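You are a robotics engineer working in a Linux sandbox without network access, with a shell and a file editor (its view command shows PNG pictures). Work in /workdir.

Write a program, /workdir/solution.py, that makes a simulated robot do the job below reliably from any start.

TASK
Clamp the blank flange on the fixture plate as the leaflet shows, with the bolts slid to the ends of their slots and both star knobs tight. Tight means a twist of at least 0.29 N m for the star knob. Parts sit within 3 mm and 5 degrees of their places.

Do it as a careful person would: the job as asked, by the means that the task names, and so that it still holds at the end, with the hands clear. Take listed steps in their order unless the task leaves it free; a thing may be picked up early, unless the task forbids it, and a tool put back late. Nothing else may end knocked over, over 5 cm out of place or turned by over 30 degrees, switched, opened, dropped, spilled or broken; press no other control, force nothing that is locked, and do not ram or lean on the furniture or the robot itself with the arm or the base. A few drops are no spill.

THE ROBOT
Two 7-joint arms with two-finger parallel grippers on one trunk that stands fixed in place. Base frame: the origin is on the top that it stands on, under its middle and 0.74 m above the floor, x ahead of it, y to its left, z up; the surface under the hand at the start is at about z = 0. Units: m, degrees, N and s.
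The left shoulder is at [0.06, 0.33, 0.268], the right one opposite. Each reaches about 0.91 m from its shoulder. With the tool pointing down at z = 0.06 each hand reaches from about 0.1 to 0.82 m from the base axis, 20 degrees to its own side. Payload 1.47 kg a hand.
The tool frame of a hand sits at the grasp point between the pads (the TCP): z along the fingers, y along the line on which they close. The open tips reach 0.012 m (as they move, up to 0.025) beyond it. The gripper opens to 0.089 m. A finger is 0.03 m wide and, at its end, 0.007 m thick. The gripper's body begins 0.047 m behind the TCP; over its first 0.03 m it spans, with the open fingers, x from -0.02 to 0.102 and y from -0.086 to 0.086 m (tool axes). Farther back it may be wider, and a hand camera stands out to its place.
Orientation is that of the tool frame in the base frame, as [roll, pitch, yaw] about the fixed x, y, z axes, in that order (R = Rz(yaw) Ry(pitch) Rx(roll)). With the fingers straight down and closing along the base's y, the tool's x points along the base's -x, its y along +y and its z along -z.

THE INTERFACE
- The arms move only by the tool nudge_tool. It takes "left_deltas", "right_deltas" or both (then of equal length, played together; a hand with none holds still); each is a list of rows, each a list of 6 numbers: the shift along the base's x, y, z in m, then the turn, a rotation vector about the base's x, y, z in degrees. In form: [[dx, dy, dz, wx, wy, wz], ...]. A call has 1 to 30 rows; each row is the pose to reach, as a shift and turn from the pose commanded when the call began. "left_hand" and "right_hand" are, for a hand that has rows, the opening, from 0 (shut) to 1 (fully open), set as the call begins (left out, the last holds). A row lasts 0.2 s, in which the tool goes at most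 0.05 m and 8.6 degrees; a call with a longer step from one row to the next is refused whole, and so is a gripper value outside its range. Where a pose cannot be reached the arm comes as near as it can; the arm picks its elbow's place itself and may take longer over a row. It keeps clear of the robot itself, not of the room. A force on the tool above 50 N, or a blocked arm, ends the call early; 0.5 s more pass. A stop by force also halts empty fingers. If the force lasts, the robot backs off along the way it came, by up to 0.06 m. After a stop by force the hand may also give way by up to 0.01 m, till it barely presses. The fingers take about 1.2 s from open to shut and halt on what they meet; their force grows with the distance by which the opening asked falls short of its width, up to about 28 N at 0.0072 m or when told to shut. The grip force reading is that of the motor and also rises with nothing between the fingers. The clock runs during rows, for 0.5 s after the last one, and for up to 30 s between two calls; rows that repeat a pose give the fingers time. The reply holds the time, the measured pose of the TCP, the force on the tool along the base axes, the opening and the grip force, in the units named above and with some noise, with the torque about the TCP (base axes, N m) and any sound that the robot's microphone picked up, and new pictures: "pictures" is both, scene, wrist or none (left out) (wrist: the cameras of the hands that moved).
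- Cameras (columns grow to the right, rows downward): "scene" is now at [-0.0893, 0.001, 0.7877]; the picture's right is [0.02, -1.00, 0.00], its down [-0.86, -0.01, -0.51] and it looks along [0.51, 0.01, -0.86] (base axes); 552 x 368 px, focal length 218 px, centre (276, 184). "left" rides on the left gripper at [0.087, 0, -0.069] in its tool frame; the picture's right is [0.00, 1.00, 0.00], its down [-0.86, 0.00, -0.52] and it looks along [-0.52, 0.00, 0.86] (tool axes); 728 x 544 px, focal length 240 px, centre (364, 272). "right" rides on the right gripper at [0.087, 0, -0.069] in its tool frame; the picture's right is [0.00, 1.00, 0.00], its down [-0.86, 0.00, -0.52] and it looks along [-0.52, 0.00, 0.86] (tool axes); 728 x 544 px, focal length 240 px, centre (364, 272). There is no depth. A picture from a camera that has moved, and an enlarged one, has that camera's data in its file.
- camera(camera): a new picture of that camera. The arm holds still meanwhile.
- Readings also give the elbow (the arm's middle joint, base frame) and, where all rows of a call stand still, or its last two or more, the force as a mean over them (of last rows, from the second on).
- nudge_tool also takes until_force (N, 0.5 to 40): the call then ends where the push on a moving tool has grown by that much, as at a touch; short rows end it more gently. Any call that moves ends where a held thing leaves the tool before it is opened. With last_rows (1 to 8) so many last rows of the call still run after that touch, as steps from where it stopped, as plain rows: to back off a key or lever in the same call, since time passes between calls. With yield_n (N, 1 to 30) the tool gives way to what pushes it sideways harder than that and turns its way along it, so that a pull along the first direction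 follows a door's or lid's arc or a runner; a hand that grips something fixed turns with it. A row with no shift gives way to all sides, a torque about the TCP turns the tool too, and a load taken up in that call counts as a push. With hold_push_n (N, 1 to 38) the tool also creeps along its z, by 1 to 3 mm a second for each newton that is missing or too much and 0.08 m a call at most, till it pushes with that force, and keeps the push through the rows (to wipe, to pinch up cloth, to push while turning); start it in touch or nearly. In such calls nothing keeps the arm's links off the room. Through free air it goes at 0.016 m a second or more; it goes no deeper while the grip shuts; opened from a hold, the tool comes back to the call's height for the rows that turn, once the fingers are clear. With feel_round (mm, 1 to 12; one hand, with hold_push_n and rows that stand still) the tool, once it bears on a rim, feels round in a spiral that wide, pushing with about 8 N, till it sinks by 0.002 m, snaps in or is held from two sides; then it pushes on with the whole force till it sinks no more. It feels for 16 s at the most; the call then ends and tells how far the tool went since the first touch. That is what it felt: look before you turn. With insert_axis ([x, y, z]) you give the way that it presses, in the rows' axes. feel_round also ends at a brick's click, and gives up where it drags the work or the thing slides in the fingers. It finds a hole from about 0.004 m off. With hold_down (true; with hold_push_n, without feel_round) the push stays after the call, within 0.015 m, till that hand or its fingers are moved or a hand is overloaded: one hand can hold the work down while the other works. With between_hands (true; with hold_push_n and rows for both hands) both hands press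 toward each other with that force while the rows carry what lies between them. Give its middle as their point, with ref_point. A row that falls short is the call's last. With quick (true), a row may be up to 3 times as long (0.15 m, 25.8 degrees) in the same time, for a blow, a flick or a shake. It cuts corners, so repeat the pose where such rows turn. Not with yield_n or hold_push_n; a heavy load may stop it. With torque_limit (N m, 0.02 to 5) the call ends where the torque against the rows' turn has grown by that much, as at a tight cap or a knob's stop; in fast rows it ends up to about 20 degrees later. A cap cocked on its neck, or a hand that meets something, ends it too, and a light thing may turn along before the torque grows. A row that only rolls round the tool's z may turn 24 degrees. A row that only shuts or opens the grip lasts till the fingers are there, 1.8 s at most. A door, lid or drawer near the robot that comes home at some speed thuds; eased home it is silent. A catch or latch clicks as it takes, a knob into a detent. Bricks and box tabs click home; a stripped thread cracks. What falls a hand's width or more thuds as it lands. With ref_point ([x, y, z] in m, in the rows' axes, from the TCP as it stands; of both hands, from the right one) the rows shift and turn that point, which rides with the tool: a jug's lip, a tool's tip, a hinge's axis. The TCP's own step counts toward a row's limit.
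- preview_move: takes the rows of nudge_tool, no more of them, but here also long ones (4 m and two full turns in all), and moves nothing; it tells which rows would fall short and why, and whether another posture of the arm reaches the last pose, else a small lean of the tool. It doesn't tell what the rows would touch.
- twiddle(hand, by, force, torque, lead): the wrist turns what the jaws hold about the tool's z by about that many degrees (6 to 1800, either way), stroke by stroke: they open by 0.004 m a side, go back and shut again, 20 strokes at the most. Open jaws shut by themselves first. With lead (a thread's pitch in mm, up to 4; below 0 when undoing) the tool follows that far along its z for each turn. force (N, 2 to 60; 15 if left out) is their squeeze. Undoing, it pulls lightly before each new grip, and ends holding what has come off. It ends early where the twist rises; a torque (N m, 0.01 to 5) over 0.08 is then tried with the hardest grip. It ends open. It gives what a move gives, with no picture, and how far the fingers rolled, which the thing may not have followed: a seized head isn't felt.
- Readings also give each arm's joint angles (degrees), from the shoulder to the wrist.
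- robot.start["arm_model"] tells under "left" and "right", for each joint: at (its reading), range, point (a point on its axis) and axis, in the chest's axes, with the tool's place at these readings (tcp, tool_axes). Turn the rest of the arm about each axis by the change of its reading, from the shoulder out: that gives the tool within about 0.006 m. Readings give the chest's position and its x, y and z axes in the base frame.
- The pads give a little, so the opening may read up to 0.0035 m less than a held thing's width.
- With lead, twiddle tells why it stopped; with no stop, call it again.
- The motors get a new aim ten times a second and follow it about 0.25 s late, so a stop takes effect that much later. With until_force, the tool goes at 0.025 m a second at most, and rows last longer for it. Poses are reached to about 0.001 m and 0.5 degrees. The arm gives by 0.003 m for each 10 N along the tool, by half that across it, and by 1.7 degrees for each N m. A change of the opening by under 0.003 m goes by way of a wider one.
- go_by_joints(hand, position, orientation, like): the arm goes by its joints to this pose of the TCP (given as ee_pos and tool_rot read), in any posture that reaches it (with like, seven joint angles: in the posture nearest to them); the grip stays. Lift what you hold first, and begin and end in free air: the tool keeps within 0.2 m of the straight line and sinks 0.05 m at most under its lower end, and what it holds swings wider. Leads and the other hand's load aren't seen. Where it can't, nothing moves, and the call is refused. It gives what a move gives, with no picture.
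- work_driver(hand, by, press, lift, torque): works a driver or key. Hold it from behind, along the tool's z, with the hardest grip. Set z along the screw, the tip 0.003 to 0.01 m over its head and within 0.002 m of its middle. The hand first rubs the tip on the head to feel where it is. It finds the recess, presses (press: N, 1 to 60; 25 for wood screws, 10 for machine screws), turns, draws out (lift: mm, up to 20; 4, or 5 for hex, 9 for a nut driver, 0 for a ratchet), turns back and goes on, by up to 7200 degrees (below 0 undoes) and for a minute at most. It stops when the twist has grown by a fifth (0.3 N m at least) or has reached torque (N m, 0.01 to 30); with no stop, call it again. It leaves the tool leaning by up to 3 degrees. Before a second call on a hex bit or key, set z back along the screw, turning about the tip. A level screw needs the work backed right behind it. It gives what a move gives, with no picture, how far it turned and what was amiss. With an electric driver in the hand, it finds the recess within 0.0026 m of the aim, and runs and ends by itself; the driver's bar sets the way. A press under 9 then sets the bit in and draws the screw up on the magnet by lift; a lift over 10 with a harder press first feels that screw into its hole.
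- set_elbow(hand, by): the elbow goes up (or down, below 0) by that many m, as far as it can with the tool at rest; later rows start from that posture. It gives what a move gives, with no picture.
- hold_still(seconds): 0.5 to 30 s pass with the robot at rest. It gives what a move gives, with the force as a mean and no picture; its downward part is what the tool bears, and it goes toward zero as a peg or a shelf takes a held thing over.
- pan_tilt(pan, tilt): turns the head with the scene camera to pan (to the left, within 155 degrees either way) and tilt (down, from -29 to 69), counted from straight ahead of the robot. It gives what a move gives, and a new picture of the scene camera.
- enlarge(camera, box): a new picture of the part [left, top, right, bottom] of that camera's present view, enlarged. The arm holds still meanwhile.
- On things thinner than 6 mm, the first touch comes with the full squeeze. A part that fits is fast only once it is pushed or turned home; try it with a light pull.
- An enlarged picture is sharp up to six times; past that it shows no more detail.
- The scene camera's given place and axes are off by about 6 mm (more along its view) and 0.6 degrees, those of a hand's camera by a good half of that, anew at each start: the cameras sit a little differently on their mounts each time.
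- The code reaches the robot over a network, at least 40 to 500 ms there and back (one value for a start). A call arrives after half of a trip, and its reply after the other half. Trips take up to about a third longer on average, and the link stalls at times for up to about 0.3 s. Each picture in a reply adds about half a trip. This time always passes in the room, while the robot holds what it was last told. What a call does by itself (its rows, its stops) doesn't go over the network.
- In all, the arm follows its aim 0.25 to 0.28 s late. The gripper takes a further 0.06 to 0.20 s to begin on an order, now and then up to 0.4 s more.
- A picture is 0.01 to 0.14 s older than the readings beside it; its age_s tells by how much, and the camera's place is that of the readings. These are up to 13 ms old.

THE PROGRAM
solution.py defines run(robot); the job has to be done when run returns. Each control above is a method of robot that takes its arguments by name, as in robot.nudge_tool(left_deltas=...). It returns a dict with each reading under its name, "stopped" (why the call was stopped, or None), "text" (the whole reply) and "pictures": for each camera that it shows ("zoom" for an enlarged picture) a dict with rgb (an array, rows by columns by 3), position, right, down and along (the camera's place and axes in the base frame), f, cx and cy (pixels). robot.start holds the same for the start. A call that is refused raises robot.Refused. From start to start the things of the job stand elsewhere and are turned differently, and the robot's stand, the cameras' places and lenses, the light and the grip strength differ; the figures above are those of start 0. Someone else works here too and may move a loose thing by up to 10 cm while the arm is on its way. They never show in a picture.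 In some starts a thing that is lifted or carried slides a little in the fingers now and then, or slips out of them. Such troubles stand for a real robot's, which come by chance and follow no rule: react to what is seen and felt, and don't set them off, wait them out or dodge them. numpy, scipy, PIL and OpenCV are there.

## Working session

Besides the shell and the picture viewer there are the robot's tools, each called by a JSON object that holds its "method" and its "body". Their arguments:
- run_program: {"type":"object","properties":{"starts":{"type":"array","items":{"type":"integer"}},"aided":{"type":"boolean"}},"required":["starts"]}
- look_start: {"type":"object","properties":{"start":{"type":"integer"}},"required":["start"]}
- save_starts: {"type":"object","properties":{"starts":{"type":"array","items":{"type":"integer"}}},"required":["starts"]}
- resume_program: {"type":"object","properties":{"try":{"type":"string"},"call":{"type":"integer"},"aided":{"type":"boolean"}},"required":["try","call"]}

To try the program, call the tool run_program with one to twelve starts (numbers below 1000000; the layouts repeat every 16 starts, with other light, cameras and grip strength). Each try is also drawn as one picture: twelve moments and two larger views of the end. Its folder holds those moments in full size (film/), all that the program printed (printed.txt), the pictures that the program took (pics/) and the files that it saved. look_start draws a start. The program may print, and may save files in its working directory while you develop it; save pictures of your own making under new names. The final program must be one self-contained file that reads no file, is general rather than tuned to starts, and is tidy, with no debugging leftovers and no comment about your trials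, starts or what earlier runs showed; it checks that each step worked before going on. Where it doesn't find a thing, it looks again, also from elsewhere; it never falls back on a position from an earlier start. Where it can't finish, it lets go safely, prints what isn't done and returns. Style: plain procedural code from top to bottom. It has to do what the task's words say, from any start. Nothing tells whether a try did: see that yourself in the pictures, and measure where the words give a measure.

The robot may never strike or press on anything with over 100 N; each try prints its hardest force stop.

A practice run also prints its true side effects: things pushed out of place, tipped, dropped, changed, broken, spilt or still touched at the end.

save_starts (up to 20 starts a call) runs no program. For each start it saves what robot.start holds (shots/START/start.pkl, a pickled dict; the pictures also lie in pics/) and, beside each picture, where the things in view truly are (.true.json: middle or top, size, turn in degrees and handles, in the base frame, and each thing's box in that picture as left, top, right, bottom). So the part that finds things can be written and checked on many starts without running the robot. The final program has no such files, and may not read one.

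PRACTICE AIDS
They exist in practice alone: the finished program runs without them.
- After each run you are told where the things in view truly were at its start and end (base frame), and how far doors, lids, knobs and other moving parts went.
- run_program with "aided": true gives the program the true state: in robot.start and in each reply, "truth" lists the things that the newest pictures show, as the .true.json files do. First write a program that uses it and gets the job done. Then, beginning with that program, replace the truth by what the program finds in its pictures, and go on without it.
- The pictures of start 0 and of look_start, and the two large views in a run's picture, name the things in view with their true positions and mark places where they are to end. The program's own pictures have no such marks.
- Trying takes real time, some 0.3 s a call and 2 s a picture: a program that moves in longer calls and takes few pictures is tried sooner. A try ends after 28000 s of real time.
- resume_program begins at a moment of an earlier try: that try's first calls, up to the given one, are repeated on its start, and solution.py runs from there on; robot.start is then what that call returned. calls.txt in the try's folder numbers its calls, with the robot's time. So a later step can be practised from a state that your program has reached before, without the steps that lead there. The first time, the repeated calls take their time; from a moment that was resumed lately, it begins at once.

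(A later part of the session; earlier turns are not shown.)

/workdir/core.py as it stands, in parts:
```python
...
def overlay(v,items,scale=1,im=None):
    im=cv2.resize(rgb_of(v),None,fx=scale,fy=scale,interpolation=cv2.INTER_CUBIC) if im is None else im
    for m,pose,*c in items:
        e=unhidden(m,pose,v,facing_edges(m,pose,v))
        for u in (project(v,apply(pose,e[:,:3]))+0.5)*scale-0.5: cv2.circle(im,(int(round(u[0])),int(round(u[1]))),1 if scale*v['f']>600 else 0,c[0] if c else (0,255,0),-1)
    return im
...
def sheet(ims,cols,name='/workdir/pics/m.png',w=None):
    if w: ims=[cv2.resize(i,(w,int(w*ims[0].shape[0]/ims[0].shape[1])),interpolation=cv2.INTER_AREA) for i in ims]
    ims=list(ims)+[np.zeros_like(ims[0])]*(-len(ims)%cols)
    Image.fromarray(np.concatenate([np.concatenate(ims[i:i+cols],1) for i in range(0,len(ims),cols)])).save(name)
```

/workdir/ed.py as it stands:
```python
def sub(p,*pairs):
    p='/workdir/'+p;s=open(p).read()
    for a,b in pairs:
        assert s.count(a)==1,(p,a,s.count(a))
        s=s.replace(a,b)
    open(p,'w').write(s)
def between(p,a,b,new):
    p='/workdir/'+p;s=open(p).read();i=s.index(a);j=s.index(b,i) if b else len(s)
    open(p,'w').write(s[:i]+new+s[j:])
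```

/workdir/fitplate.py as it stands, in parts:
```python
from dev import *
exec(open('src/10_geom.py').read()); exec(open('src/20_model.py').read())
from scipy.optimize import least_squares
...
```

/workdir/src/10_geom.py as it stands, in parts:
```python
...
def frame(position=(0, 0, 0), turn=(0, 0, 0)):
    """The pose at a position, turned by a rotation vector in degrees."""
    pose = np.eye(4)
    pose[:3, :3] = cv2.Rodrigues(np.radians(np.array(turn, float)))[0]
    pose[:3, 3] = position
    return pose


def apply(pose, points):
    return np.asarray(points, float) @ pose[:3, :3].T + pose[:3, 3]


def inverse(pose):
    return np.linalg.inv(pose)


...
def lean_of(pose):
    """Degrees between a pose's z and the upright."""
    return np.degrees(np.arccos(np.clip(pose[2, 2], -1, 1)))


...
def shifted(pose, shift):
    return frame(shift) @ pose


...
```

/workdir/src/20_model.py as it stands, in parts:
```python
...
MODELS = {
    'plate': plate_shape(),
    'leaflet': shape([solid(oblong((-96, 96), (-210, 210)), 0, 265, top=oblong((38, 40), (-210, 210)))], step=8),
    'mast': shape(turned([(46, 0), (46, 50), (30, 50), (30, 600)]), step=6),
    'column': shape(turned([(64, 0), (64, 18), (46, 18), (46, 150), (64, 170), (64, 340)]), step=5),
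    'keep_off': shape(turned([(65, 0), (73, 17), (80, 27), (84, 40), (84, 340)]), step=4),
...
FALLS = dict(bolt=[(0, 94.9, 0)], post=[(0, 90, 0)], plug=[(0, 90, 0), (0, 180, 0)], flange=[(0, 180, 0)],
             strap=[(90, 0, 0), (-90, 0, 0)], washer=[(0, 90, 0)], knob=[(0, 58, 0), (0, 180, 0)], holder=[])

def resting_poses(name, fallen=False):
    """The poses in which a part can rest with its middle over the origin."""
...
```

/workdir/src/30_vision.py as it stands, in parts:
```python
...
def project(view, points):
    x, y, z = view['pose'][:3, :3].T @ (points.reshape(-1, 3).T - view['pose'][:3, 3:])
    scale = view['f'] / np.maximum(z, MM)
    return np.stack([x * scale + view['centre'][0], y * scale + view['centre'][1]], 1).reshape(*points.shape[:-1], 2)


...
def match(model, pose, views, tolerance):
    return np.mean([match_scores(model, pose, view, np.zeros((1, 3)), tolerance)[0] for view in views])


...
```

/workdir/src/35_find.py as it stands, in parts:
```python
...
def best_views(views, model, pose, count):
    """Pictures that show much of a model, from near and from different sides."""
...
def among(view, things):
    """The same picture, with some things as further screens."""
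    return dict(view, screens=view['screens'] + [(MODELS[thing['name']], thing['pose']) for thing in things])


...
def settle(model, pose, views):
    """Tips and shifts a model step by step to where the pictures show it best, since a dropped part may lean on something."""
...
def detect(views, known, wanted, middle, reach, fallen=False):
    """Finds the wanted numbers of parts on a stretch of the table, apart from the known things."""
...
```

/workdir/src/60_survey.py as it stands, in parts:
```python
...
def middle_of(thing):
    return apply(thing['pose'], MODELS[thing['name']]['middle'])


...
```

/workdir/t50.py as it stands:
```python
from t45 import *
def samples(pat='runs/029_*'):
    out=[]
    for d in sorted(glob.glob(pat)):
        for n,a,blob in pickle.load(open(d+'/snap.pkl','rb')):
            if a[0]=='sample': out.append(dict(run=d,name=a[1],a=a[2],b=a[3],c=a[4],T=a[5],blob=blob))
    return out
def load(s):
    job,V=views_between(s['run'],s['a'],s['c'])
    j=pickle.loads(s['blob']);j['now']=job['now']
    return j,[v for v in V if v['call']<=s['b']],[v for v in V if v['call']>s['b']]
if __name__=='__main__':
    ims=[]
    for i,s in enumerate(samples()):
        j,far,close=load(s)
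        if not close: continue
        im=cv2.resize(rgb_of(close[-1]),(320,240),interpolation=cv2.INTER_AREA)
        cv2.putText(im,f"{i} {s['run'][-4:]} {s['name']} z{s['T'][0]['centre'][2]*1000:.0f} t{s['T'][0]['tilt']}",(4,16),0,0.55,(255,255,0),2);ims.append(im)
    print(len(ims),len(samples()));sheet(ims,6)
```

```bash
cd /workdir; export OMP_NUM_THREADS=1; timeout 500 python3 slides.py 025 026 027 028 2>&1 | cut -c1-190 | head -120
```

```text
### runs/025_start1009
  315 nudge star knob      +31 t 31.5-32.3 rise 0.084-0.084 far 0.62-0.62 tool [ 2.6 -0.5 -0.6] world [ 1.2 -2.4  0.5] w 0.0451->0.0451 
  lifts 13
### runs/025_start1011
  135 nudge heel post      +1 t 0.0-1.2 rise 0.000-0.025 far 0.00-0.00 tool [-1.2  0.8 23.3] world [ -1.2  -0.6 -23.3] w 0.0236->0.02 
  137 nudge heel post      +3 t 1.2-2.7 rise 0.025-0.025 far 0.00-0.00 tool [ 0.8 -1.9  2. ] world [ 0.8  1.9 -2. ] w 0.0236->0.0002 F
  253 go_by clamp strap    +4 t 4.7-7.2 rise 0.125-0.097 far 0.03-0.25 tool [ 1.1 -0.1  2.2] world [-0.1 -0.2 -2.4] w 0.0281->0.0281 
  436 go_by star knob      +4 t 3.6-5.2 rise 0.095-0.097 far 0.00-0.21 tool [ 4.  -0.7 -0.5] world [3.2 2.6 0.5] w 0.0448->0.0448 
  lifts 15
### runs/025_start1012
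  lifts 12
### runs/025_start1013
  lifts 13
### runs/025_start1015
  156 go_by centring plug  +3 t 1.3-4.1 rise 0.025-0.095 far 0.00-0.00 tool [ 0.8 -0.2  2. ] world [ 0.2 -0.8 -2. ] w 0.0297->0.0292 
  205 go_by clamp strap    +5 t 7.4-9.6 rise 0.134-0.125 far 0.39-0.64 tool [-0.6 -0.1  3.7] world [ 0.1  0.6 -3.7] w 0.0279->0.0279 
  252 go_by thick washer   +5 t 7.9-8.9 rise 0.124-0.097 far 0.50-0.50 tool [0. 0. 2.] world [ 0.  0. -2.] w 0.0281->0.0281 
  292 go_by star knob      +4 t 4.3-7.0 rise 0.125-0.097 far 0.00-0.51 tool [ 0.3 -0.5  6.4] world [ 0.   0.6 -6.4] w 0.045->0.045 
  lifts 13
### runs/025_start1021
  97 nudge slot bolt      +11 t 16.8-19.2 rise 0.013-0.014 far 0.24-0.26 tool [ 1.5 -0.4  1.3] world [-0.2  1.  -1.8] w 0.0117->0.0117 F
  181 go_by blank flange   +4 t 4.5-7.3 rise 0.125-0.125 far 0.00-0.37 tool [-0.8  0.6  4.1] world [-1.   0.2 -4.1] w 0.0481->0.0473 
  229 go_by clamp strap    +4 t 5.5-7.5 rise 0.220-0.220 far 0.00-0.32 tool [-0.1 -0.6  4.9] world [-0.6 -0.1 -4.9] w 0.0283->0.0283 
  250 nudge thick washer   +1 t 0.0-1.4 rise 0.000-0.023 far 0.00-0.00 tool [-0.7  2.1 22.4] world [  0.4  -2.2 -22.4] w 0.028->0.0212 
  251 go_by thick washer   +2 t 1.4-2.4 rise 0.023-0.025 far 0.00-0.00 tool [-1.  -1.9  2.3] world [-1.8  1.1 -2.3] w 0.028->0.0 
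  lifts 15
### runs/025_start1022
  lifts 13
### runs/025_start1023
  228 go_by clamp strap    +4 t 6.1-9.6 rise 0.125-0.098 far 0.00-0.51 tool [-0.1  0.4  2.8] world [ 0.4 -0.  -2.8] w 0.0279->0.0279 
  250 go_by clamp strap    +3 t 1.6-6.2 rise 0.022-0.126 far 0.01-0.03 tool [ 41.7  -0.2 121.1] world [   4.1   23.2 -125.9] w 0.0281->0.0 
  313 go_by thick washer   +4 t 4.8-7.5 rise 0.095-0.095 far 0.03-0.26 tool [ 35.5 160.4  10.7] world [160.4  25.1 -27.3] w 0.0278->0.0 
  432 go_by star knob      +4 t 5.6-8.0 rise 0.126-0.098 far 0.00-0.15 tool [ 1.  -0.3 -1.8] world [0.7 0.7 1.8] w 0.0451->0.0451 
  lifts 14
### runs/026_start1008
  521 nudge star knob      +14 t 10.3-11.1 rise -0.002--0.002 far 0.00-0.00 tool [ 1.3 -0.7 -2. ] world [1.2 0.9 2. ] w 0.0444->0.0499 
  527 nudge star knob      +20 t 15.1-15.9 rise -0.001--0.001 far 0.00-0.00 tool [-2.   0.4  1.2] world [-2.   0.4 -1.2] w 0.0444->0.0449 
  529 nudge star knob      +22 t 16.7-17.6 rise -0.001--0.002 far 0.00-0.00 tool [ 1.9  0.  -0.8] world [ 1.6 -1.   0.8] w 0.0444->0.0468 
  531 nudge star knob      +24 t 18.4-19.1 rise -0.002--0.002 far 0.00-0.00 tool [-2.4  0.  -0.2] world [-1.8  1.6  0.2] w 0.0444->0.049 
  533 nudge star knob      +26 t 20.7-21.5 rise -0.002--0.002 far 0.00-0.00 tool [2.5 0.2 0.1] world [ 1.4 -2.1 -0.1] w 0.0444->0.0495 
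  lifts 14
### runs/026_start1010
  248 go_by clamp strap    +4 t 5.4-8.9 rise 0.220-0.220 far 0.04-0.47 tool [ 0.1 -0.4  3.4] world [ 0.4 -0.1 -3.4] w 0.0279->0.0279 
  lifts 13
### runs/026_start1014
  lifts 12
### runs/026_start1016
  244 nudge clamp strap    +6 t 7.0-9.5 rise 0.097-0.094 far 0.33-0.33 tool [0.8 0.3 2.3] world [ 0.3 -0.5 -2.4] w 0.0283->0.0283 
  lifts 12
### runs/026_start1017
  489 nudge star knob      +14 t 11.8-12.7 rise -0.001--0.001 far 0.00-0.00 tool [ 1.8 -0.  -0.9] world [ 1.5 -1.1  0.9] w 0.0448->0.0467 
  lifts 13
### runs/026_start1018
  96 nudge slot bolt      +12 t 13.8-18.6 rise 0.037-0.015 far 0.17-0.17 tool [ 1.3 -0.1  3.2] world [ 0.   0.5 -3.4] w 0.0115->0.0115 F
  lifts 12
### runs/026_start1019
  lifts 13
### runs/026_start1020
  203 go_by clamp strap    +3 t 1.2-6.0 rise 0.024-0.301 far 0.00-0.00 tool [ 13.7 -23.4 301.4] world [  29.1   -6.1 -301.2] w 0.028->0.0 
  lifts 13
### runs/027_start1025
  lifts 13
### runs/027_start1027
  lifts 14
### runs/027_start1028
  lifts 12
### runs/027_start1030
  118 go_by heel post      +4 t 4.5-6.3 rise 0.095-0.095 far 0.01-0.14 tool [ 0.3 -0.7  3.1] world [ 0.7  0.2 -3.1] w 0.024->0.0235 
  159 go_by heel post      +3 t 1.8-3.9 rise 0.024-0.095 far 0.00-0.02 tool [1.1 0.1 2.5] world [ 0.1 -0.2 -2.7] w 0.0233->0.0233 
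  210 nudge blank flange   +7 t 7.5-9.5 rise 0.075-0.069 far 0.33-0.33 tool [ 0.8 -0.   5.5] world [ 0.7 -0.4 -5.5] w 0.0481->0.0476 
  lifts 12
### runs/027_start1031
  61 go_by slot bolt      +3 t 1.8-4.1 rise 0.026-0.096 far 0.00-0.00 tool [-0.1  0.2  3.8] world [ 0.1 -0.2 -3.8] w 0.0117->0.0117 
  135 go_by heel post      +4 t 4.7-5.9 rise 0.125-0.124 far 0.01-0.03 tool [-58.5  16.3 144.9] world [ -20.   -82.4 -132.2] w 0.0239->0.0 
  284 go_by clamp strap    +3 t 1.8-4.6 rise 0.024-0.126 far 0.00-0.00 tool [ 0.5 -0.6  2.6] world [ 0.4 -0.7 -2.6] w 0.0281->0.0281 
  lifts 15
### runs/027_start1032
  88 nudge slot bolt      +1 t 0.0-2.4 rise 0.000-0.024 far 0.00-0.00 tool [-0.2 -0.5 24. ] world [  0.3   0.5 -24. ] w 0.0116->0.0113 
  285 go_by thick washer   +4 t 5.2-8.1 rise 0.095-0.098 far 0.00-0.24 tool [ 0.  -0.2  3.7] world [-0.2  0.  -3.7] w 0.0279->0.0279 
  428 nudge star knob      +1 t 0.0-3.3 rise 0.000--0.001 far 0.00-0.00 tool [ 3.2  0.6 -0.3] world [-3.3  0.1  0.3] w 0.0481->0.0445 
  477 nudge star knob      +10 t 13.2-14.3 rise -0.001--0.001 far 0.00-0.00 tool [-1.7  0.  -1. ] world [1.5 0.8 1. ] w 0.0463->0.0451 
  lifts 13
### runs/027_start1034
  lifts 12
### runs/027_start1037
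  146 nudge heel post      +7 t 9.8-10.7 rise 0.039-0.038 far 0.09-0.09 tool [ 0.3 -0.6  2.3] world [-0.5  0.4 -2.3] w 0.0236->0.0236 
  191 nudge heel post      +1 t 0.0-1.7 rise 0.000-0.025 far 0.00-0.00 tool [-2.3 -1.9 19.6] world [ -2.3   1.8 -19.6] w 0.0235->0.0235 
  193 go_by heel post      +3 t 1.7-3.6 rise 0.025-0.026 far 0.00-0.00 tool [-37.5 -12.3  13.9] world [-37.5  11.9 -14.1] w 0.0235->0.0 
  338 go_by heel post      +3 t 1.9-5.9 rise 0.025-0.220 far 0.00-0.00 tool [  6.3 128.2 226.4] world [  68.8 -106.9 -227.1] w 0.0238->0.0001 
  426 go_by blank flange   +3 t 1.5-5.4 rise 0.025-0.126 far 0.00-0.00 tool [  3.5   1.3 125.5] world [   2.8    0.4 -125.5] w 0.0481->0.0 
  lifts 20
### runs/028_start2048
  lifts 14
### runs/028_start2050
  lifts 13
### runs/028_start2053
  62 go_by slot bolt      +3 t 1.9-4.6 rise 0.025-0.095 far 0.00-0.00 tool [0.1 0.3 2.9] world [ 0.1 -0.3 -2.9] w 0.0118->0.0118 
  163 go_by centring plug  +4 t 4.7-7.3 rise 0.095-0.095 far 0.03-0.30 tool [ 1.  -0.2  2.4] world [-0.4  0.2 -2.6] w 0.0294->0.0294 
  212 go_by clamp strap    +4 t 4.7-7.6 rise 0.095-0.097 far 0.00-0.35 tool [-135.4    8.2   43.9] world [   8.6 -135.6  -43.4] w 0.0278->0.0 
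  lifts 7
### runs/028_start2057
  lifts 13
### runs/028_start2059
  182 go_by blank flange   +4 t 5.0-7.0 rise 0.126-0.125 far 0.00-0.34 tool [-0.3 -0.1  6. ] world [-0.1  0.3 -6. ] w 0.0482->0.0478 
  231 go_by clamp strap    +4 t 5.2-8.0 rise 0.125-0.126 far 0.01-0.41 tool [0.8 0.1 3.6] world [ 0.1  0.2 -3.7] w 0.0278->0.0278 
  258 nudge clamp strap    +1 t 0.0-3.4 rise 0.000-0.026 far 0.00-0.02 tool [ 3.   0.2 -2.5] world [-0.1  2.9  2.6] w 0.028->0.028 
  307 go_by thick washer   +4 t 5.2-8.1 rise 0.125-0.097 far 0.00-0.12 tool [0.2 0.  3. ] world [ 0.   0.2 -3. ] w 0.0281->0.0275 
  lifts 13
### runs/028_start2060
  64 go_by slot bolt      +4 t 4.6-6.3 rise 0.096-0.095 far 0.00-0.18 tool [ 0.1 -0.6  2.4] world [-0.6  0.3 -2.4] w 0.0116->0.0116 
  183 go_by blank flange   +4 t 4.9-6.8 rise 0.126-0.125 far 0.00-0.39 tool [-0.4 -0.3  4.7] world [ 0.   0.5 -4.7] w 0.0474->0.0474 
  226 go_by clamp strap    +3 t 1.8-5.4 rise 0.024-0.221 far 0.00-0.00 tool [0.2 0.8 1.9] world [-0.7 -0.4 -1.9] w 0.0279->0.0279 
  256 go_by clamp strap    +5 t 9.5-12.9 rise 0.095-0.098 far 0.00-0.15 tool [ 0.4 -0.5  3.3] world [ 0.5  0.2 -3.3] w 0.028->0.028 
  279 go_by thick washer   +3 t 1.9-5.2 rise 0.024-0.220 far 0.00-0.00 tool [ 0.2 -0.6  1.9] world [ 0.2  0.6 -1.9] w 0.0276->0.0276 
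  303 go_by thick washer   +4 t 4.5-7.0 rise 0.125-0.098 far 0.00-0.37 tool [ 0.1 -0.4  2.6] world [-0.4  0.1 -2.6] w 0.0278->0.0275 
  lifts 12
### runs/028_start2062
  63 go_by slot bolt      +4 t 4.5-7.2 rise 0.095-0.095 far 0.00-0.44 tool [ 0.1 -0.5  3.2] world [-0.4  0.3 -3.2] w 0.0115->0.0115 
  103 nudge slot bolt      +18 t 21.2-22.5 rise 0.034-0.034 far 0.32-0.32 tool [-1.8  1.   0.6] world [ 0.5 -2.   0.3] w 0.0115->0.0115 F
  298 nudge clamp strap    +9 t 10.7-16.9 rise 0.093-0.056 far 0.27-0.27 tool [0.4 0.2 2.3] world [-0.2 -0.4 -2.3] w 0.028->0.028 F
```

```bash
cd /workdir; export OMP_NUM_THREADS=1; cat t45.py; cat core.py; python3 - <<'E'
from t50 import *
for i,s in enumerate(samples()):
    j=pickle.loads(s['blob'])
    P=j['plate']['pose']
    print(i,s['run'][-4:],s['name'],s['a'],s['b'],s['c'],[(np.round(apply(inverse(P),np.array(t['centre']))*1000),t['tilt'],t['yaw']) for t in s['T']],len(j['seated']))
print(samples()[0]['T'])
E
```

```text
from data import *
def views_between(d,a,b):
    log=pickle.load(open(d+'/log.pkl','rb'));job,_=job_at(d,a)
    out=[];now={};k=0;files=sorted((f for f in glob.glob(d+'/pics/*.png') if not f.split('/')[-1].startswith('000')),key=lambda f:int(f.split('/')[-1].split('_')[0]))
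    for n,(name,kw,r) in enumerate(log):
        now.update(r)
        if name=='start':continue
        for cam,p in (r.get('pictures') or {}).items():
            k+=1
            if not a<=n<=b or cam=='scene':continue
            f=files[k-1];h=kw['camera'];job['now']=now;tool=tool_pose(job,h)
            out.append(dict(view_of(dict(p,rgb=np.array(Image.open(f).convert('RGB'))),tool@job['mounts'][h],[(gripper_shape(round(opening_of(job,h)/MM),with_camera=False),tool)]),hand=h,tool=tool,call=n,truth=r.get('truth'),**job['tints'][h]))
    return job,out
if __name__=='__main__':
    d='runs/027_start1037'
    job,V=views_between(d,194,250)
    print([v['call'] for v in V])
    T=[t for v in V for t in v['truth'] if t['name']=='heel post' and t['tilt']>45][-1];print(T)
    known=[t for t in job['things'] if t['name']!='post']+[job['seated']['post',1]]
    far=[v for v in V if v['call']<=203]
    f=detect(far+[v for v in V if 204<=v['call']<=208],known,dict(post=1),np.array([0.5415,0.3498,0]),(0.2,0.2),True)
    print(f)
    p=f[0]['pose'];print('axis yaw',np.degrees(np.arctan2(p[1,2],p[0,2])))
    close=[among(v,known) for v in V if 209<=v['call']<=214]
    q,s=examine('post',[p],close,0.008);print('single',s,np.degrees(np.arctan2(q[1,2],q[0,2])))
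    mid=middle_of(f[0])*[1,1,0]
    q2,s=examine('post',[shifted(x,mid) for x in resting_poses('post',True)],close,0.008);print('all',s,np.degrees(np.arctan2(q2[1,2],q2[0,2])),apply(q2,MODELS['post']['middle']))
    ims=[]
    for v in close:
        print(v['call'],edge_scores(MODELS['post'],q2,v,np.zeros((1,3)),0.002),colour_scores(MODELS['post'],q2,v,np.zeros((1,3))))
        im=overlay(v,[(MODELS['post'],q,(255,0,0)),(MODELS['post'],q2)],1);ims.append(im)
    sheet(ims,len(ims),w=600)
import glob,json,pickle,time,sys
from PIL import Image
for _f in sorted(glob.glob('/workdir/src/*.py')): exec(compile(open(_f).read(),_f,'exec'))
np.set_printoptions(precision=4,suppress=True,linewidth=170)
def picpose(p):
    T=frame(p['position']);U,_,V=np.linalg.svd(np.c_[p['right'],p['down'],p['along']]);T[:3,:3]=U@V;return T
def rgb_of(v): return np.clip(v['image']**2,0,255).astype(np.uint8)
def overlay(v,items,scale=1,im=None):
    im=cv2.resize(rgb_of(v),None,fx=scale,fy=scale,interpolation=cv2.INTER_CUBIC) if im is None else im
    for m,pose,*c in items:
        e=unhidden(m,pose,v,facing_edges(m,pose,v))
        for u in (project(v,apply(pose,e[:,:3]))+0.5)*scale-0.5: cv2.circle(im,(int(round(u[0])),int(round(u[1]))),1 if scale*v['f']>600 else 0,c[0] if c else (0,255,0),-1)
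    return im
def wire(v,body,pose,im,scale=1,col=(255,255,0)):
    C=body['corners'].reshape(-1,8,3)
    for c in C:
        for a,b in [(i,(i+1)%4) for i in range(4)]+[(4+i,4+(i+1)%4) for i in range(4)]+[(i,i+4) for i in range(4)]:
            P=apply(pose,np.linspace(c[a],c[b],20));P=P[apply(inverse(v['pose']),P)[:,2]>0.01]
            if len(P)>1: cv2.polylines(im,[(project(v,P)*scale).clip(-5000,5000).astype(np.int32)],False,col,1)
    return im
def sheet(ims,cols,name='/workdir/pics/m.png',w=None):
    if w: ims=[cv2.resize(i,(w,int(w*ims[0].shape[0]/ims[0].shape[1])),interpolation=cv2.INTER_AREA) for i in ims]
    ims=list(ims)+[np.zeros_like(ims[0])]*(-len(ims)%cols)
    Image.fromarray(np.concatenate([np.concatenate(ims[i:i+cols],1) for i in range(0,len(ims),cols)])).save(name)
0 3008 post 115 122 129 [(array([-57., -71.,  54.]), 0, -10.0)] 2
1 3008 flange 259 266 273 [(array([-120.,  -84.,   38.]), 21, 14.0)] 5
2 3008 strap 425 432 439 [(array([ 59., -95.,  41.]), 0, 117.0)] 6
3 3008 washer 618 625 625 [(array([101., 109.,   4.]), 0, 47.0)] 8
4 3008 knob 709 716 727 [(array([-199.,   62.,   23.]), 90, 121.0)] 10
5 3010 strap 326 333 340 [(array([ 17., 101.,  58.]), 125, 163.0)] 6
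6 3010 strap 458 468 475 [(array([ 25., -75.,  56.]), 20, 121.0), (array([ 17., 101.,  58.]), 125, 163.0)] 7
7 3010 washer 542 549 556 [(array([-41., -98.,  38.]), 0, -78.0)] 8
8 3010 knob 726 733 733 [(array([ 98., 269.,  18.]), 56, 102.0)] 10
9 3013 strap 212 219 226 [(array([-47., -25.,  61.]), 0, -20.0)] 6
10 3013 strap 293 300 307 [(array([ 42., -89.,  41.]), 0, -108.0)] 6
11 3013 washer 460 467 474 [(array([-41.,   0.,  58.]), 180, 120.0)] 8
12 3013 knob 563 570 570 [(array([-28., 200.,  15.]), 180, 19.0)] 10
13 3017 post 115 122 129 [(array([ 60., -34.,  46.]), 90, 71.0)] 2
14 3017 flange 322 329 336 [(array([-112.,  -30.,   40.]), 23, 79.0)] 5
15 3017 strap 421 428 435 [(array([-52., -82.,  41.]), 0, 126.0)] 6
16 3017 washer 525 532 539 [(array([-39.,   9.,  58.]), 0, 91.0)] 7
17 3017 knob 639 646 646 [(array([107., 129.,  15.]), 180, -178.0)] 10
18 3019 strap 220 227 234 [(array([ -24., -127.,   48.]), 90, -98.0)] 6
19 3019 strap 302 309 316 [(array([50., 81., 41.]), 0, 119.0)] 6
20 3019 knob 383 390 390 [(array([-137.,  162.,   15.]), 180, -58.0)] 6
21 3019 washer 430 437 437 [(array([-124.,  -83.,    4.]), 180, 14.0)] 6
22 3020 strap 206 213 220 [(array([-45., -17.,  68.]), 90, -70.0)] 6
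23 3020 knob 310 317 325 [(array([  96., -136.,   22.]), 90, 75.0)] 7
24 3020 washer 348 355 355 [(array([ -73., -199.,    4.]), 180, 124.0)] 8
25 3022 strap 219 226 226 [(array([-130.,  118.,    7.]), 0, 135.0)] 6
26 3022 strap 248 255 262 [(array([51., 99., 41.]), 180, 12.0)] 6
27 3022 washer 375 382 389 [(array([-74., -42.,  38.]), 180, 67.0)] 8
28 3022 knob 589 596 596 [(array([ 119., -166.,   15.]), 180, -47.0)] 10
29 3023 strap 217 224 231 [(array([-118.,  -54.,   26.]), 26, -3.0)] 6
30 3023 washer 370 377 384 [(array([12., 48., 66.]), 46, -126.0)] 9
31 3023 knob 463 470 470 [(array([107.,  88.,  15.]), 180, -105.0)] 10
[{'name': 'heel post', 'centre': [0.283, -0.001, 0.054], 'size': [0.024, 0.024, 0.04], 'yaw': -10.0, 'tilt': 0, 'foot_top_z': [0.034, 0.074]}]
```

```bash
cd /workdir; export OMP_NUM_THREADS=1; cp -r src old/src_029; python3 - <<'E'
from ed import *
sub('src/20_model.py',("knob=[(0, 58, 0), (0, 180, 0)]","knob=[(56, 0, 0), (90, 0, 0), (180, 0, 0)]"))
E
cat > t51.py <<'E'
from t50 import *
out={}
ims=[]
for i,s in enumerate(samples()):
    j,far,close=load(s);name=s['name'];model=MODELS[name];T=s['T'][0]
    if i==6: T=s['T'][0]
    c=np.array(T['centre'])
    views=[among(v,j['things']) for v in (close or far)]
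    best=[]
    cands=[]
    for p in resting_poses(name,False)+resting_poses(name,True):
        q=shifted(p,c-apply(p,model['middle']))
        if abs(lean_of(q)-T['tilt'])<50 or (name in('strap','washer') and abs(180-lean_of(q)-T['tilt'])<50): cands.append(q)
    cands.sort(key=lambda q:-match(model,q,views,0.003))
    res=[settle(model,q,views) for q in cands[:4]]
    pose,sc=max(res,key=lambda r:r[1])
    out[i]=pose
    print(i,name,T['tilt'],f'{lean_of(pose):.0f}',((apply(pose,model['middle'])-c)*1000).round(1),f'{sc:.2f}',flush=True)
pickle.dump(out,open('sample_poses.pkl','wb'))
E
time python3 t51.py
```

```text
0 post 0 0 [ 0. -0. -2.] 0.77
1 flange 21 21 [ 0.5 -0.5 -1. ] 0.63
2 strap 0 2 [ 0.5  0.  -0.5] 0.70
3 washer 0 0 [ 0.5  0.  -1.5] 0.70
4 knob 90 88 [-0.5  0.  -1.5] 0.62
5 strap 125 122 [-0.5  0.  -0. ] 0.55
6 strap 20 20 [ 0. -0.  1.] 0.66
7 washer 0 0 [ 0.  -0.5  0. ] 0.88
8 knob 56 56 [ 1.  -0.5 -0.5] 0.30
9 strap 0 0 [-0.5  0.   0. ] 0.77
10 strap 0 4 [ 0.5 -0.   0. ] 0.75
11 washer 180 0 [0.5 0.5 0.5] 0.87
12 knob 180 180 [-0.5  1.5 -1.5] 0.51
13 post 90 89 [-0.5  0.5  0. ] 0.53
14 flange 23 23 [-0.  -0.5  0. ] 0.66
15 strap 0 2 [ 0.  -0.5 -0.5] 0.68
16 washer 0 9 [-1.  -0.5 -1.5] 0.83
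17 knob 180 180 [ 0.  -0.5  0.5] 0.45
18 strap 90 90 [-0.5  0.5 -1.5] 0.64
19 strap 0 4 [ 0.  0. -1.] 0.69
20 knob 180 177 [0.  0.  0.5] 0.43
21 washer 180 0 [-1. -1. -1.] 0.52
22 strap 90 91 [-0.   0.  -0.5] 0.68
23 knob 90 89 [ 0.5 -0.5  0. ] 0.65
24 washer 180 0 [ 0.  -0.5 -1. ] 0.48
25 strap 0 3 [-0.5  1.5 -0.5] 0.56
26 strap 180 0 [ 0.  -0.5  1. ] 0.76
27 washer 180 0 [-0.5  0.  -1. ] 0.86
28 knob 180 180 [ 1.  -0.5  0. ] 0.62
29 strap 26 16 [ 1.5 -0.5 -4.5] 0.47
30 washer 46 44 [-0.   0.5  1. ] 0.67
31 knob 180 180 [0.5 0.5 0.5] 0.77
real	7m44.444s
user	7m37.122s
sys	0m3.812s
```

```bash
cd /workdir; export OMP_NUM_THREADS=1; cat > t52.py <<'E'
from t50 import *
S=samples();ims=[]
for i in (4,8,12,17,20,23,28,31):
    s=S[i];j,far,close=load(s);T=s['T'][0];c=np.array(T['centre'])
    known=j['things'];o=[]
    for fallen in (False,True):
        t=time.time()
        f=detect(far,known,dict(knob=1),c*[1,1,0],(0.1,0.1),fallen)
        o+=[f"{fallen} lean {lean_of(p['pose']):.0f} err {((middle_of(p)-c)*1000).round(0)} score {p['score']:.2f} ({time.time()-t:.0f}s)" for p in f]
    print(i,T['tilt'],' | '.join(o),flush=True)
    v=best_views([among(v,known) for v in far],MODELS['knob'],frame(c*[1,1,0]),1)[0]
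    im=overlay(v,[(MODELS['knob'],p['pose']) for p in f],3)
    u=(project(v,c[None])[0]*3).astype(int);im=np.pad(im,((150,150),(150,150),(0,0)))[u[1]:u[1]+300,u[0]:u[0]+300];ims.append(im)
sheet(ims,4)
E
time python3 t52.py; grep -A25 "DROPPED knob" runs/029_start3013/debug.txt | cut -c1-170
```

```text
4 90 False lean 0 err [11.  5. -8.] score 0.53 (1s) | True lean 90 err [-0.  0. -1.] score 1.07 (3s)
8 56 True lean 56 err [ 1. -1. -0.] score 0.89 (3s)
12 180 True lean 180 err [-0.  1. -0.] score 1.45 (2s)
17 180 False lean 0 err [-1. -9. -0.] score 0.39 (1s) | True lean 180 err [ 0. -0. -0.] score 1.45 (2s)
20 180 False lean 0 err [14. -5. -0.] score 0.60 (0s) | True lean 180 err [-1.  0. -0.] score 1.47 (1s)
23 90 True lean 90 err [-0. -1.  0.] score 0.88 (3s)
28 180 False lean 0 err [-3. 16. -0.] score 0.47 (1s) | True lean 180 err [ 1. -1. -0.] score 1.41 (3s)
31 180 False lean 0 err [-2. -1. -0.] score 0.54 (1s) | True lean 180 err [ 0.  1. -0.] score 1.70 (3s)
[570] DROPPED knob [([0.312, 0.27, 0.015], 180, 19.0)]
[570] try_step raises Trouble the knob is not where it was
[577] detect knob(0.317,0.258,0) 0.57
[584] detect knob(0.312,0.271,180) 1.84
[589] find_again last [0.2952 0.0785 0.098 ]
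[589] plan_step right cost 1.0 relay None open 0.059 at [ 0.395  -0.3008 -0.    ] pitch 0 yaw 90
[594] confirm True 1.21 moved [-0.   0.3  0. ] err [-0.   0.5 -0.4] yaw -0.3 tilt 0.0/0
[598] take width 0.0448 z 0.0382 F [0.6 0.3 0. ]
[600] measure_hold change [-0.  -0.  -0.1] [-0.   0.2  0. ] err [-0.3  0.4  0.2] yaw -0.3 tilt 0.4/0
[603] measure_hold change [0. 0. 0.] [-0.   0.  -0.1] err [-0.2 -0.2 -0.7] yaw -0.1 tilt 0.1/0
[606] push_to left [-0.5  0.2 -2.7] F [ 0.7 -0.3 -0.2] stop
[606] lower True off [0.1 0.5 0.4]
[652]    stop nudge_tool {'torque_limit': 0.12} stopped in row 6 (right hand): the torque grew by the amount asked; the commanded pose is now the measured one []
[666] screw_tight z 0.0758 M [0.02 0.   0.48]
[669] measure_on_plate knob score 0.84 [0.339 0.157 0.076] err [ 0.   0.  -0.4] yaw -0.1 tilt 0.0/0
[669] check_seat [-1.1  0.2  0. ]
[669] ===== knob -1 t 1406.9
[669] plan_step raises Stuck there is no way to grip the knob
[669] try_step raises Stuck there is no way to grip the knob
[669] fit_part raises Stuck there is no way to grip the knob
[669] ===== knob 1 t 1406.9
[673] measure_on_plate knob score 0.85 [0.3393 0.1563 0.076 ] err [ 0.3 -0.7 -0.4] yaw -0.1 tilt 0.0/0
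[673] confirm True 1.15 moved [ 0.3 -0.8  0. ] err [ 0.3 -0.7 -0.4] yaw -0.1 tilt 0.0/0
[677] take width 0.0452 z 0.1131 F [0.3 0.1 0.4]
[677] take_in_place right cost 0.4
[679] screw_tight z 0.0759 M [0.04 0.   0.51]
real	0m31.184s
user	0m29.999s
sys	0m0.842s
```

```bash
cd /workdir; for s in 3008 3010 3013 3017 3019 3020 3022 3023; do echo "#### $s"; grep -E "DROPPED|detect|search_plate|Stuck|=====" runs/029_start$s/debug.txt | grep -v "detect nothing" | grep -v "try_step raises\|plan_step raises" | awk 'NR>2' | grep -v "===== bolt\|===== post\|===== plug" | cut -c1-150; done
```

```text
#### 3008
[129] DROPPED post [([0.283, -0.001, 0.054], 0, -10.0)]
[177] search_plate missing 0
[242] ===== flange 1 t 585.3
[273] DROPPED flange [([0.22, -0.014, 0.038], 21, 14.0)]
[321] search_plate missing 0
[385] search_plate missing 0
[409] ===== strap 1 t 969.9
[439] DROPPED strap [([0.399, -0.025, 0.041], 0, 117.0)]
[490] search_plate missing 0
[515] ===== strap -1 t 1204.0
[577] search_plate missing 0
[600] ===== washer 1 t 1401.9
[625] DROPPED washer [([0.441, 0.179, 0.004], 0, 47.0)]
[636] detect washer(0.441,0.179,0) 1.07
[656] ===== washer -1 t 1511.3
[676] ===== knob 1 t 1549.2
[727] DROPPED knob [([0.141, 0.132, 0.023], 90, 121.0)]
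[734] detect knob(0.160,0.144,58) 0.40
[791] search_plate missing 1
[810] detect knob(0.130,0.142,58) 0.36
[839] search_plate missing 1
[839] fit_part raises Stuck a knob is not to be found
[839] ===== knob -1 t 1914.3
[940] ===== knob 1 t 2116.8
[940] fit_part raises Stuck there is no way to grip the knob
#### 3010
[264] detect plug(0.391,0.396,0) 1.24
[285] ===== flange 1 t 551.9
[308] ===== strap 1 t 594.6
[340] DROPPED strap [([0.357, 0.271, 0.058], 125, 163.0)]
[398] search_plate missing 1
[441] search_plate missing 1
[441] fit_part raises Stuck a strap is not to be found
[441] ===== strap -1 t 910.3
[475] DROPPED strap [([0.365, 0.095, 0.056], 20, 121.0), ([0.357, 0.271, 0.058], 125, 163.0)]
[526] search_plate missing 0
[526] fit_part raises Stuck there is no way to grip the strap
[526] ===== washer 1 t 1105.0
[556] DROPPED washer [([0.299, 0.072, 0.038], 0, -78.0)]
[590] detect washer(0.084,-0.474,90) 1.58
[612] search_plate missing 0
[685] ===== washer -1 t 1540.8
[708] ===== knob 1 t 1583.6
[733] DROPPED knob [([0.438, 0.439, 0.018], 56, 102.0)]
[740] detect knob(0.436,0.425,58) 0.77
[772] detect knob(0.435,0.423,58) 0.44
[800] search_plate missing 1
[819] detect knob(0.442,0.446,0) 0.42
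[826] detect knob(0.440,0.422,58) 0.52
[843] detect knob(0.442,0.446,0) 0.53
[848] detect knob(0.424,0.438,58) 0.79
[865] detect knob(0.442,0.446,0) 0.53
[870] detect knob(0.424,0.438,58) 0.79
[1022] ===== knob -1 t 2259.3
[1040] detect knob(0.441,0.447,0) 0.57
[1045] detect knob(0.421,0.440,58) 0.78
[1068] detect knob(0.439,0.449,0) 0.57
[1073] detect knob(0.421,0.441,58) 0.78
[1096] detect knob(0.437,0.450,0) 0.55
[1119] detect knob(0.434,0.452,0) 0.41
[1124] detect knob(0.441,0.429,58) 0.64
[1141] detect knob(0.434,0.449,0) 0.46
[1146] detect knob(0.422,0.435,58) 0.70
[1163] detect knob(0.433,0.449,0) 0.50
[1168] detect knob(0.421,0.433,58) 0.72
[1191] detect knob(0.433,0.450,0) 0.52
[1196] detect knob(0.421,0.433,58) 0.71
[1220] detect knob(0.407,0.443,0) 0.44
[1225] detect knob(0.420,0.426,58) 0.66
[1248] detect knob(0.410,0.443,0) 0.47
[1253] detect knob(0.421,0.427,58) 0.64
[1276] detect knob(0.412,0.444,0) 0.44
[1281] detect knob(0.400,0.427,58) 0.64
[1313] detect knob(0.411,0.422,58) 0.49
[1332] detect knob(0.411,0.444,0) 0.46
[1337] detect knob(0.424,0.429,58) 0.64
[1352] fit_part raises Stuck the knob does not come into its place
[1352] ===== knob 1 t 2903.2
[1360] detect knob(0.423,0.425,0) 0.63
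[1365] detect knob(0.403,0.418,58) 0.71
#### 3013
[169] ===== flange 1 t 345.0
[192] ===== strap 1 t 388.2
[226] DROPPED strap [([0.293, 0.045, 0.061], 0, -20.0)]
[277] search_plate missing 0
[307] DROPPED strap [([0.382, -0.019, 0.041], 0, -108.0)]
[358] search_plate missing 0
[422] search_plate missing 0
[445] ===== strap -1 t 953.8
[445] fit_part raises Stuck there is no way to grip the strap
[445] ===== washer 1 t 953.8
[474] DROPPED washer [([0.299, 0.07, 0.058], 180, 120.0)]
[481] detect washer(0.259,0.225,90) 0.59
[510] detect washer(0.192,-0.331,0) 1.15
[548] ===== washer -1 t 1184.7
[548] fit_part raises Stuck there is no way to grip the washer
[548] ===== knob 1 t 1184.7
[570] DROPPED knob [([0.312, 0.27, 0.015], 180, 19.0)]
[577] detect knob(0.317,0.258,0) 0.57
[584] detect knob(0.312,0.271,180) 1.84
[669] ===== knob -1 t 1406.9
[669] fit_part raises Stuck there is no way to grip the knob
[669] ===== knob 1 t 1406.9
#### 3017
[129] DROPPED post [([0.4, 0.036, 0.046], 90, 71.0)]
[136] detect post(0.245,0.239,0) 0.40
[144] detect post(0.268,-0.087,90) 0.77
[190] search_plate missing 0
[305] ===== flange 1 t 663.0
[336] DROPPED flange [([0.228, 0.04, 0.04], 23, 79.0)]
[384] search_plate missing 0
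[405] ===== strap 1 t 851.7
[435] DROPPED strap [([0.288, -0.012, 0.041], 0, 126.0)]
[486] search_plate missing 0
[509] ===== strap -1 t 1062.2
[539] DROPPED washer [([0.301, 0.079, 0.058], 0, 91.0)]
[546] fit_part raises Stuck there is no way to grip the strap
[546] ===== washer 1 t 1126.1
[576] detect washer(0.520,0.038,90) 0.68
[622] ===== washer -1 t 1304.3
[622] fit_part raises Stuck there is no way to grip the washer
[622] ===== knob 1 t 1304.3
[646] DROPPED knob [([0.447, 0.2, 0.015], 180, -178.0)]
[656] detect knob(0.447,0.198,0) 0.46
[661] detect knob(0.447,0.200,180) 1.75
[747] ===== knob -1 t 1517.2
[747] fit_part raises Stuck there is no way to grip the knob
[747] ===== knob 1 t 1517.2
#### 3019
[166] ===== flange 1 t 346.0
[189] ===== strap 1 t 389.3
[204] detect strap(0.333,-0.421,0) 1.13
[234] DROPPED strap [([0.316, -0.157, 0.048], 90, -98.0)]
[285] search_plate missing 0
[316] DROPPED strap [([0.39, 0.051, 0.041], 0, 119.0)]
[368] search_plate missing 0
[390] DROPPED knob [([0.203, 0.132, 0.015], 180, -58.0)]
[397] detect knob(0.211,0.132,0) 0.48
[405] detect knob(0.202,0.132,180) 1.64
[437] DROPPED washer [([0.216, -0.113, 0.004], 180, 14.0)]
[444] detect washer(0.216,-0.113,0) 1.04
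[460] fit_part raises Stuck there is no way to grip the strap
[460] ===== strap -1 t 953.7
[460] fit_part raises Stuck there is no way to grip the strap
[460] ===== washer 1 t 953.7
[493] detect washer(0.486,0.058,90) 0.67
[531] detect washer(0.483,0.106,90) 0.74
[569] detect washer(0.498,-0.175,90) 0.78
[576] fit_part raises Stuck there is no way to grip the washer
[576] ===== washer -1 t 1207.7
[576] fit_part raises Stuck there is no way to grip the washer
[576] ===== knob 1 t 1207.7
[664] ===== knob -1 t 1389.2
[664] fit_part raises Stuck there is no way to grip the knob
[664] ===== knob 1 t 1389.2
#### 3020
[166] ===== flange 1 t 355.4
[188] ===== strap 1 t 393.8
[220] DROPPED strap [([0.295, -0.047, 0.068], 90, -70.0)]
[271] search_plate missing 0
[293] ===== strap -1 t 623.9
[325] DROPPED knob [([0.436, -0.166, 0.022], 90, 75.0)]
[332] fit_part raises Stuck there is no way to grip the strap
[332] ===== washer 1 t 688.9
[355] DROPPED washer [([0.267, -0.229, 0.004], 180, 124.0)]
[362] detect washer(0.267,-0.229,0) 1.08
[384] ===== washer -1 t 803.7
[418] detect washer(0.442,-0.173,90) 0.42
[456] detect washer(0.075,0.506,0) 0.67
[470] detect washer(0.108,0.378,90) 0.42
[503] detect washer(0.049,0.010,90) 0.56
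[529] search_plate missing 1
[552] detect washer(0.045,0.010,90) 0.54
[578] search_plate missing 1
[578] fit_part raises Stuck a washer is not to be found
[578] ===== knob 1 t 1291.6
[630] search_plate missing 1
[674] search_plate missing 1
[674] fit_part raises Stuck a knob is not to be found
[674] ===== knob -1 t 1512.7
[769] ===== knob 1 t 1691.4
#### 3022
[178] ===== flange 1 t 339.7
[203] ===== strap 1 t 379.2
[226] DROPPED strap [([0.21, 0.188, 0.007], 0, 135.0)]
[233] detect strap(0.210,0.188,0) 1.04
[262] DROPPED strap [([0.391, 0.169, 0.041], 180, 12.0)]
[314] search_plate missing 0
[336] ===== strap -1 t 641.0
[359] ===== washer 1 t 681.9
[389] DROPPED washer [([0.266, 0.028, 0.038], 180, 67.0)]
[423] detect washer(0.503,-0.094,90) 0.73
[469] ===== washer -1 t 900.9
[487] detect washer(0.415,0.008,90) 0.77
[523] detect washer(0.502,0.087,90) 0.75
[542] detect washer(0.508,-0.117,90) 1.15
[565] detect washer(0.503,0.089,90) 1.20
[573] fit_part raises Stuck there is no way to grip the washer
[573] ===== knob 1 t 1140.2
[596] DROPPED knob [([0.459, -0.096, 0.015], 180, -47.0)]
[603] detect knob(0.460,-0.091,0) 0.53
[608] detect knob(0.459,-0.096,180) 1.79
[693] ===== knob -1 t 1357.0
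[693] fit_part raises Stuck there is no way to grip the knob
[693] ===== knob 1 t 1357.0
#### 3023
[175] ===== flange 1 t 344.1
[198] ===== strap 1 t 380.1
[231] DROPPED strap [([0.222, -0.084, 0.026], 26, -3.0)]
[268] detect strap(0.160,-0.446,90) 0.45
[292] detect strap(0.212,-0.423,0) 1.16
[315] ===== strap -1 t 602.7
[315] fit_part raises Stuck there is no way to grip the strap
[315] ===== washer 1 t 602.7
[336] ===== washer -1 t 650.6
[384] DROPPED washer [([0.352, 0.018, 0.066], 46, -126.0)]
[391] detect washer(0.474,-0.062,90) 0.63
[410] detect washer(0.468,-0.196,90) 1.02
[444] detect washer(0.477,-0.048,90) 0.63
[447] fit_part raises Stuck there is no way to grip the washer
[447] ===== knob 1 t 876.0
[470] DROPPED knob [([0.447, 0.058, 0.015], 180, -105.0)]
[477] detect knob(0.447,0.061,0) 0.51
[482] detect knob(0.447,0.058,180) 1.79
[566] ===== knob -1 t 1081.8
[566] fit_part raises Stuck there is no way to grip the knob
[566] ===== knob 1 t 1081.8
```

```bash
cd /workdir; grep -n "detect" runs/029_start3013/debug.txt | head -3 | cut -c1-500; awk '/===== washer 1/,/===== knob 1/' runs/029_start3013/debug.txt | cut -c1-160; grep -n "detect" runs/029_start3023/debug.txt | head -2 | cut -c1-500; awk '/===== strap 1/,/===== washer 1/' runs/029_start3023/debug.txt | cut -c1-160; cat runs/029_start3013/printed.txt | head -30
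```

```text
2:[50] detect flange(0.443,0.401,0) 1.16 holder(0.265,0.370,0) 1.15 strap(0.272,-0.182,0) 1.10 knob(0.395,-0.301,0) 1.03 strap(0.293,-0.421,0) 0.97 plug(0.097,0.226,0) 0.80 knob(0.493,-0.239,0) 0.78 post(0.440,0.122,0) 1.16 post(0.328,0.468,0) 1.09 bolt(0.189,0.100,0) 0.99 washer(0.081,-0.099,0) 0.95 washer(0.282,-0.326,0) 0.95 bolt(0.413,-0.141,0) 0.83
83:[233] detect nothing
84:[233] detect nothing
[445] ===== washer 1 t 953.8
[445] plan_step right cost 2.1 relay None open 0.042 at [ 0.0813 -0.0986  0.    ] pitch 0 yaw 90
[449] confirm True 1.44 moved [ 0.2 -0.2  0. ] err [0.6 0.2 0. ] yaw 0.1 tilt 0.0/0
[453] feel_down z 0.0239 F [0.6 0.  0.2] True
[454] take width 0.0281 z 0.0251 F [ 0.5 -1.3  4.5]
[456] measure_hold change [-0.1  0.   0.5] [ 0.   0.1 -0. ] err [-0.3  0.2  0.8] yaw 0.0 tilt 0.1/0
[474] DROPPED washer [([0.299, 0.07, 0.058], 180, 120.0)]
[474] try_step raises Trouble the washer is not where it was
[481] detect nothing
[481] detect washer(0.259,0.225,90) 0.59
[489] find_again last [0.313  0.0711 0.098 ]
[489] plan_step right cost 4.2 relay None open 0.042 at [ 0.2823 -0.3257  0.    ] pitch 0 yaw 90
[495] confirm True 1.43 moved [-0.2  0.9  0. ] err [0.1 0.2 0. ] yaw -0.2 tilt 0.0/0
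[499] feel_down z 0.0241 F [-0.1  0.5  0.9] True
[502] take raises Trouble the washer is not where it was
[502] try_step raises Trouble the washer is not where it was
[510] detect washer(0.192,-0.331,0) 1.15
[510] find_again last [ 0.2821 -0.3248  0.    ]
[510] plan_step right cost 13.2 relay True open 0.042 at [ 0.1915 -0.3313 -0.    ] pitch 30 yaw 90
[514] confirm True 1.10 moved [-0.6 -0.2  0. ] err [-0.1 -0.5  0. ] yaw 0.4 tilt 0.0/0
[518] feel_down z 0.0283 F [0.7 0.4 0.6] True
[519] take width 0.028 z 0.0294 F [ 0.1 -2.   3.8]
[521] measure_hold change [ 0.3 -0.   0.5] [0.  0.1 0. ] err [-0.1  0.1  0.3] yaw 0.5 tilt 0.4/0
[525] measure_hold change [-0.  0. -0.] [0.  0.1 0. ] err [-0.   0.8 -0. ] yaw -0.3 tilt 0.1/0
[526] push_to left [ 0.3 -0.1 -5.6] F [ 0.2 -0.3 -0.2] stop
[528] plan_step right cost 0.5 relay None open 0.042 at [ 0.1799 -0.01    0.    ] pitch 0 yaw 90
[532] confirm True 1.45 moved [-0.4 -0.2  0. ] err [ 0.5 -0.2  0. ] yaw 0.1 tilt 0.0/0
[536] feel_down z 0.0241 F [-0.8  0.1  0.3] True
[537] take width 0.0276 z 0.025 F [ 0.9 -1.2  2.4]
[539] measure_hold change [-0.1 -0.   0.5] [-0.   0.1  0. ] err [-0.1  0.8  0.5] yaw -0.0 tilt 0.3/0
[542] measure_hold change [-0.  0.  0.] [0.  0.1 0. ] err [0.1 0.2 0.3] yaw -0.0 tilt 0.2/0
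[545] push_to left [ 0.1 -0.  -4.2] F [ 0.5  0.6 -0.6] stop
[545] lower True off [ 0.  -0.1  0.6]
[548] measure_on_plate washer score 0.94 [0.3377 0.1572 0.068 ] err [-0.3  0.2  0. ] yaw -0.2 tilt 0.0/0
[548] measure_on_plate bolt score 0.00 [0.3374 0.1574 0.012 ] err [-0.6 -0.6  0. ] yaw -1.4 tilt 0.0/0
[548] check_seat [-2.4  0.4  0. ]
[548] ===== washer -1 t 1184.7
[548] plan_step raises Stuck there is no way to grip the washer
[548] try_step raises Stuck there is no way to grip the washer
[548] fit_part raises Stuck there is no way to grip the washer
[548] ===== knob 1 t 1184.7
2:[51] detect holder(0.265,0.270,0) 1.28 flange(0.484,0.310,0) 1.17 knob(0.405,-0.251,0) 1.08 plug(0.254,0.440,0) 1.02 knob(0.337,-0.352,0) 0.96 strap(0.294,-0.444,0) 0.95 strap(0.136,-0.440,0) 0.84 post(0.323,0.210,0) 1.03 bolt(0.158,-0.117,0) 0.95 bolt(0.222,-0.283,0) 0.91 washer(0.225,-0.232,0) 0.82 washer(0.130,-0.224,0) 0.79 post(0.119,0.171,0) 0.72
81:[238] detect nothing
[198] ===== strap 1 t 380.1
[198] plan_step right cost 1.8 relay None open 0.042 at [ 0.2945 -0.4437  0.    ] pitch 0 yaw 90
[205] confirm True 1.30 moved [-0.3 -0.4  0. ] err [ 0.1 -0.1  0. ] yaw -0.2 tilt 0.0/0
[209] feel_down z 0.0241 F [ 0.3 -0.4  1.2] True
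[210] take width 0.0279 z 0.0252 F [-1.   0.7  4.8]
[212] measure_hold change [ 0.5 -0.2  1. ] [ 0.  -0.3 -0. ] err [-0.3  0.2  0.3] yaw 0.2 tilt 0.0/0
[231] DROPPED strap [([0.222, -0.084, 0.026], 26, -3.0)]
[231] try_step raises Trouble the strap is not where it was
[238] detect nothing
[238] detect nothing
[238] find_again last [ 0.2944 -0.0574  0.098 ]
[268] detect nothing
[268] detect strap(0.160,-0.446,90) 0.45
[273] plan_step right cost 9.9 relay None open 0.042 at [ 0.1357 -0.4402  0.    ] pitch 30 yaw 90
[277] confirm True 1.13 moved [0.5 0.  0. ] err [ 0.2 -0.2  0. ] yaw -0.2 tilt 0.0/0
[281] feel_down z 0.0283 F [-0.5  0.1 -0.6] False
[284] take raises Trouble the strap is not where it was
[284] try_step raises Trouble the strap is not where it was
[292] detect strap(0.212,-0.423,0) 1.16
[292] find_again last [ 0.1362 -0.4402  0.    ]
[292] plan_step right cost 7.8 relay None open 0.042 at [ 0.2124 -0.4231  0.    ] pitch 20 yaw 90
[296] confirm True 1.23 moved [ 0.1  0.6 -0. ] err [0.6 0.5 0. ] yaw 0.0 tilt 0.0/0
[300] feel_down z 0.0275 F [ 0.1 -0.4  0.4] True
[301] take width 0.028 z 0.0287 F [ 1.6 -0.3  2.9]
[303] measure_hold change [ 0.4 -0.1  0.9] [-0.  -0.1 -0.1] err [0.4 0.2 0.3] yaw -0.1 tilt 0.2/0
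[307] measure_hold change [ 0.  -0.1 -0. ] [ 0. -0.  0.] err [-0.5  0.   0.4] yaw -0.0 tilt 0.3/0
[310] push_to left [ 0.9  0.4 -4.6] F [-1.   0.6 -2.5] stop
[310] lower True off [-0.7 -0.8  0.3]
[311] push_to left [-0.  -0.5 -0.2] F [-0.3 -0.3 -1.6] 
[312] push_to left [-0.4  0.1  0.1] F [-0.2  0.  -2. ] 
[315] measure_on_plate strap score 0.64 [0.3402 0.0651 0.054 ] err [ 0.2  0.1 -0. ] yaw -0.2 tilt 0.0/0
[315] measure_on_plate bolt score 0.54 [0.3401 0.0564 0.012 ] err [ 0.1 -0.6 -0. ] yaw 0.1 tilt 0.0/0
[315] check_seat [ 0.1 -0.4  0. ]
[315] ===== strap -1 t 602.7
[315] plan_step raises Stuck there is no way to grip the strap
[315] try_step raises Stuck there is no way to grip the strap
[315] fit_part raises Stuck there is no way to grip the strap
[315] ===== washer 1 t 602.7
the strap is not where it was; trying again
the strap is not where it was; trying again
the strap is not where it was; trying again
GAVE UP strap -1 there is no way to grip the strap
the washer is not where it was; trying again
the washer is not where it was; trying again
GAVE UP washer -1 there is no way to grip the washer
the knob is not where it was; trying again
GAVE UP knob -1 there is no way to grip the knob
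The flange is clamped and both knobs are tight.
cpu 1147 MB 370
```

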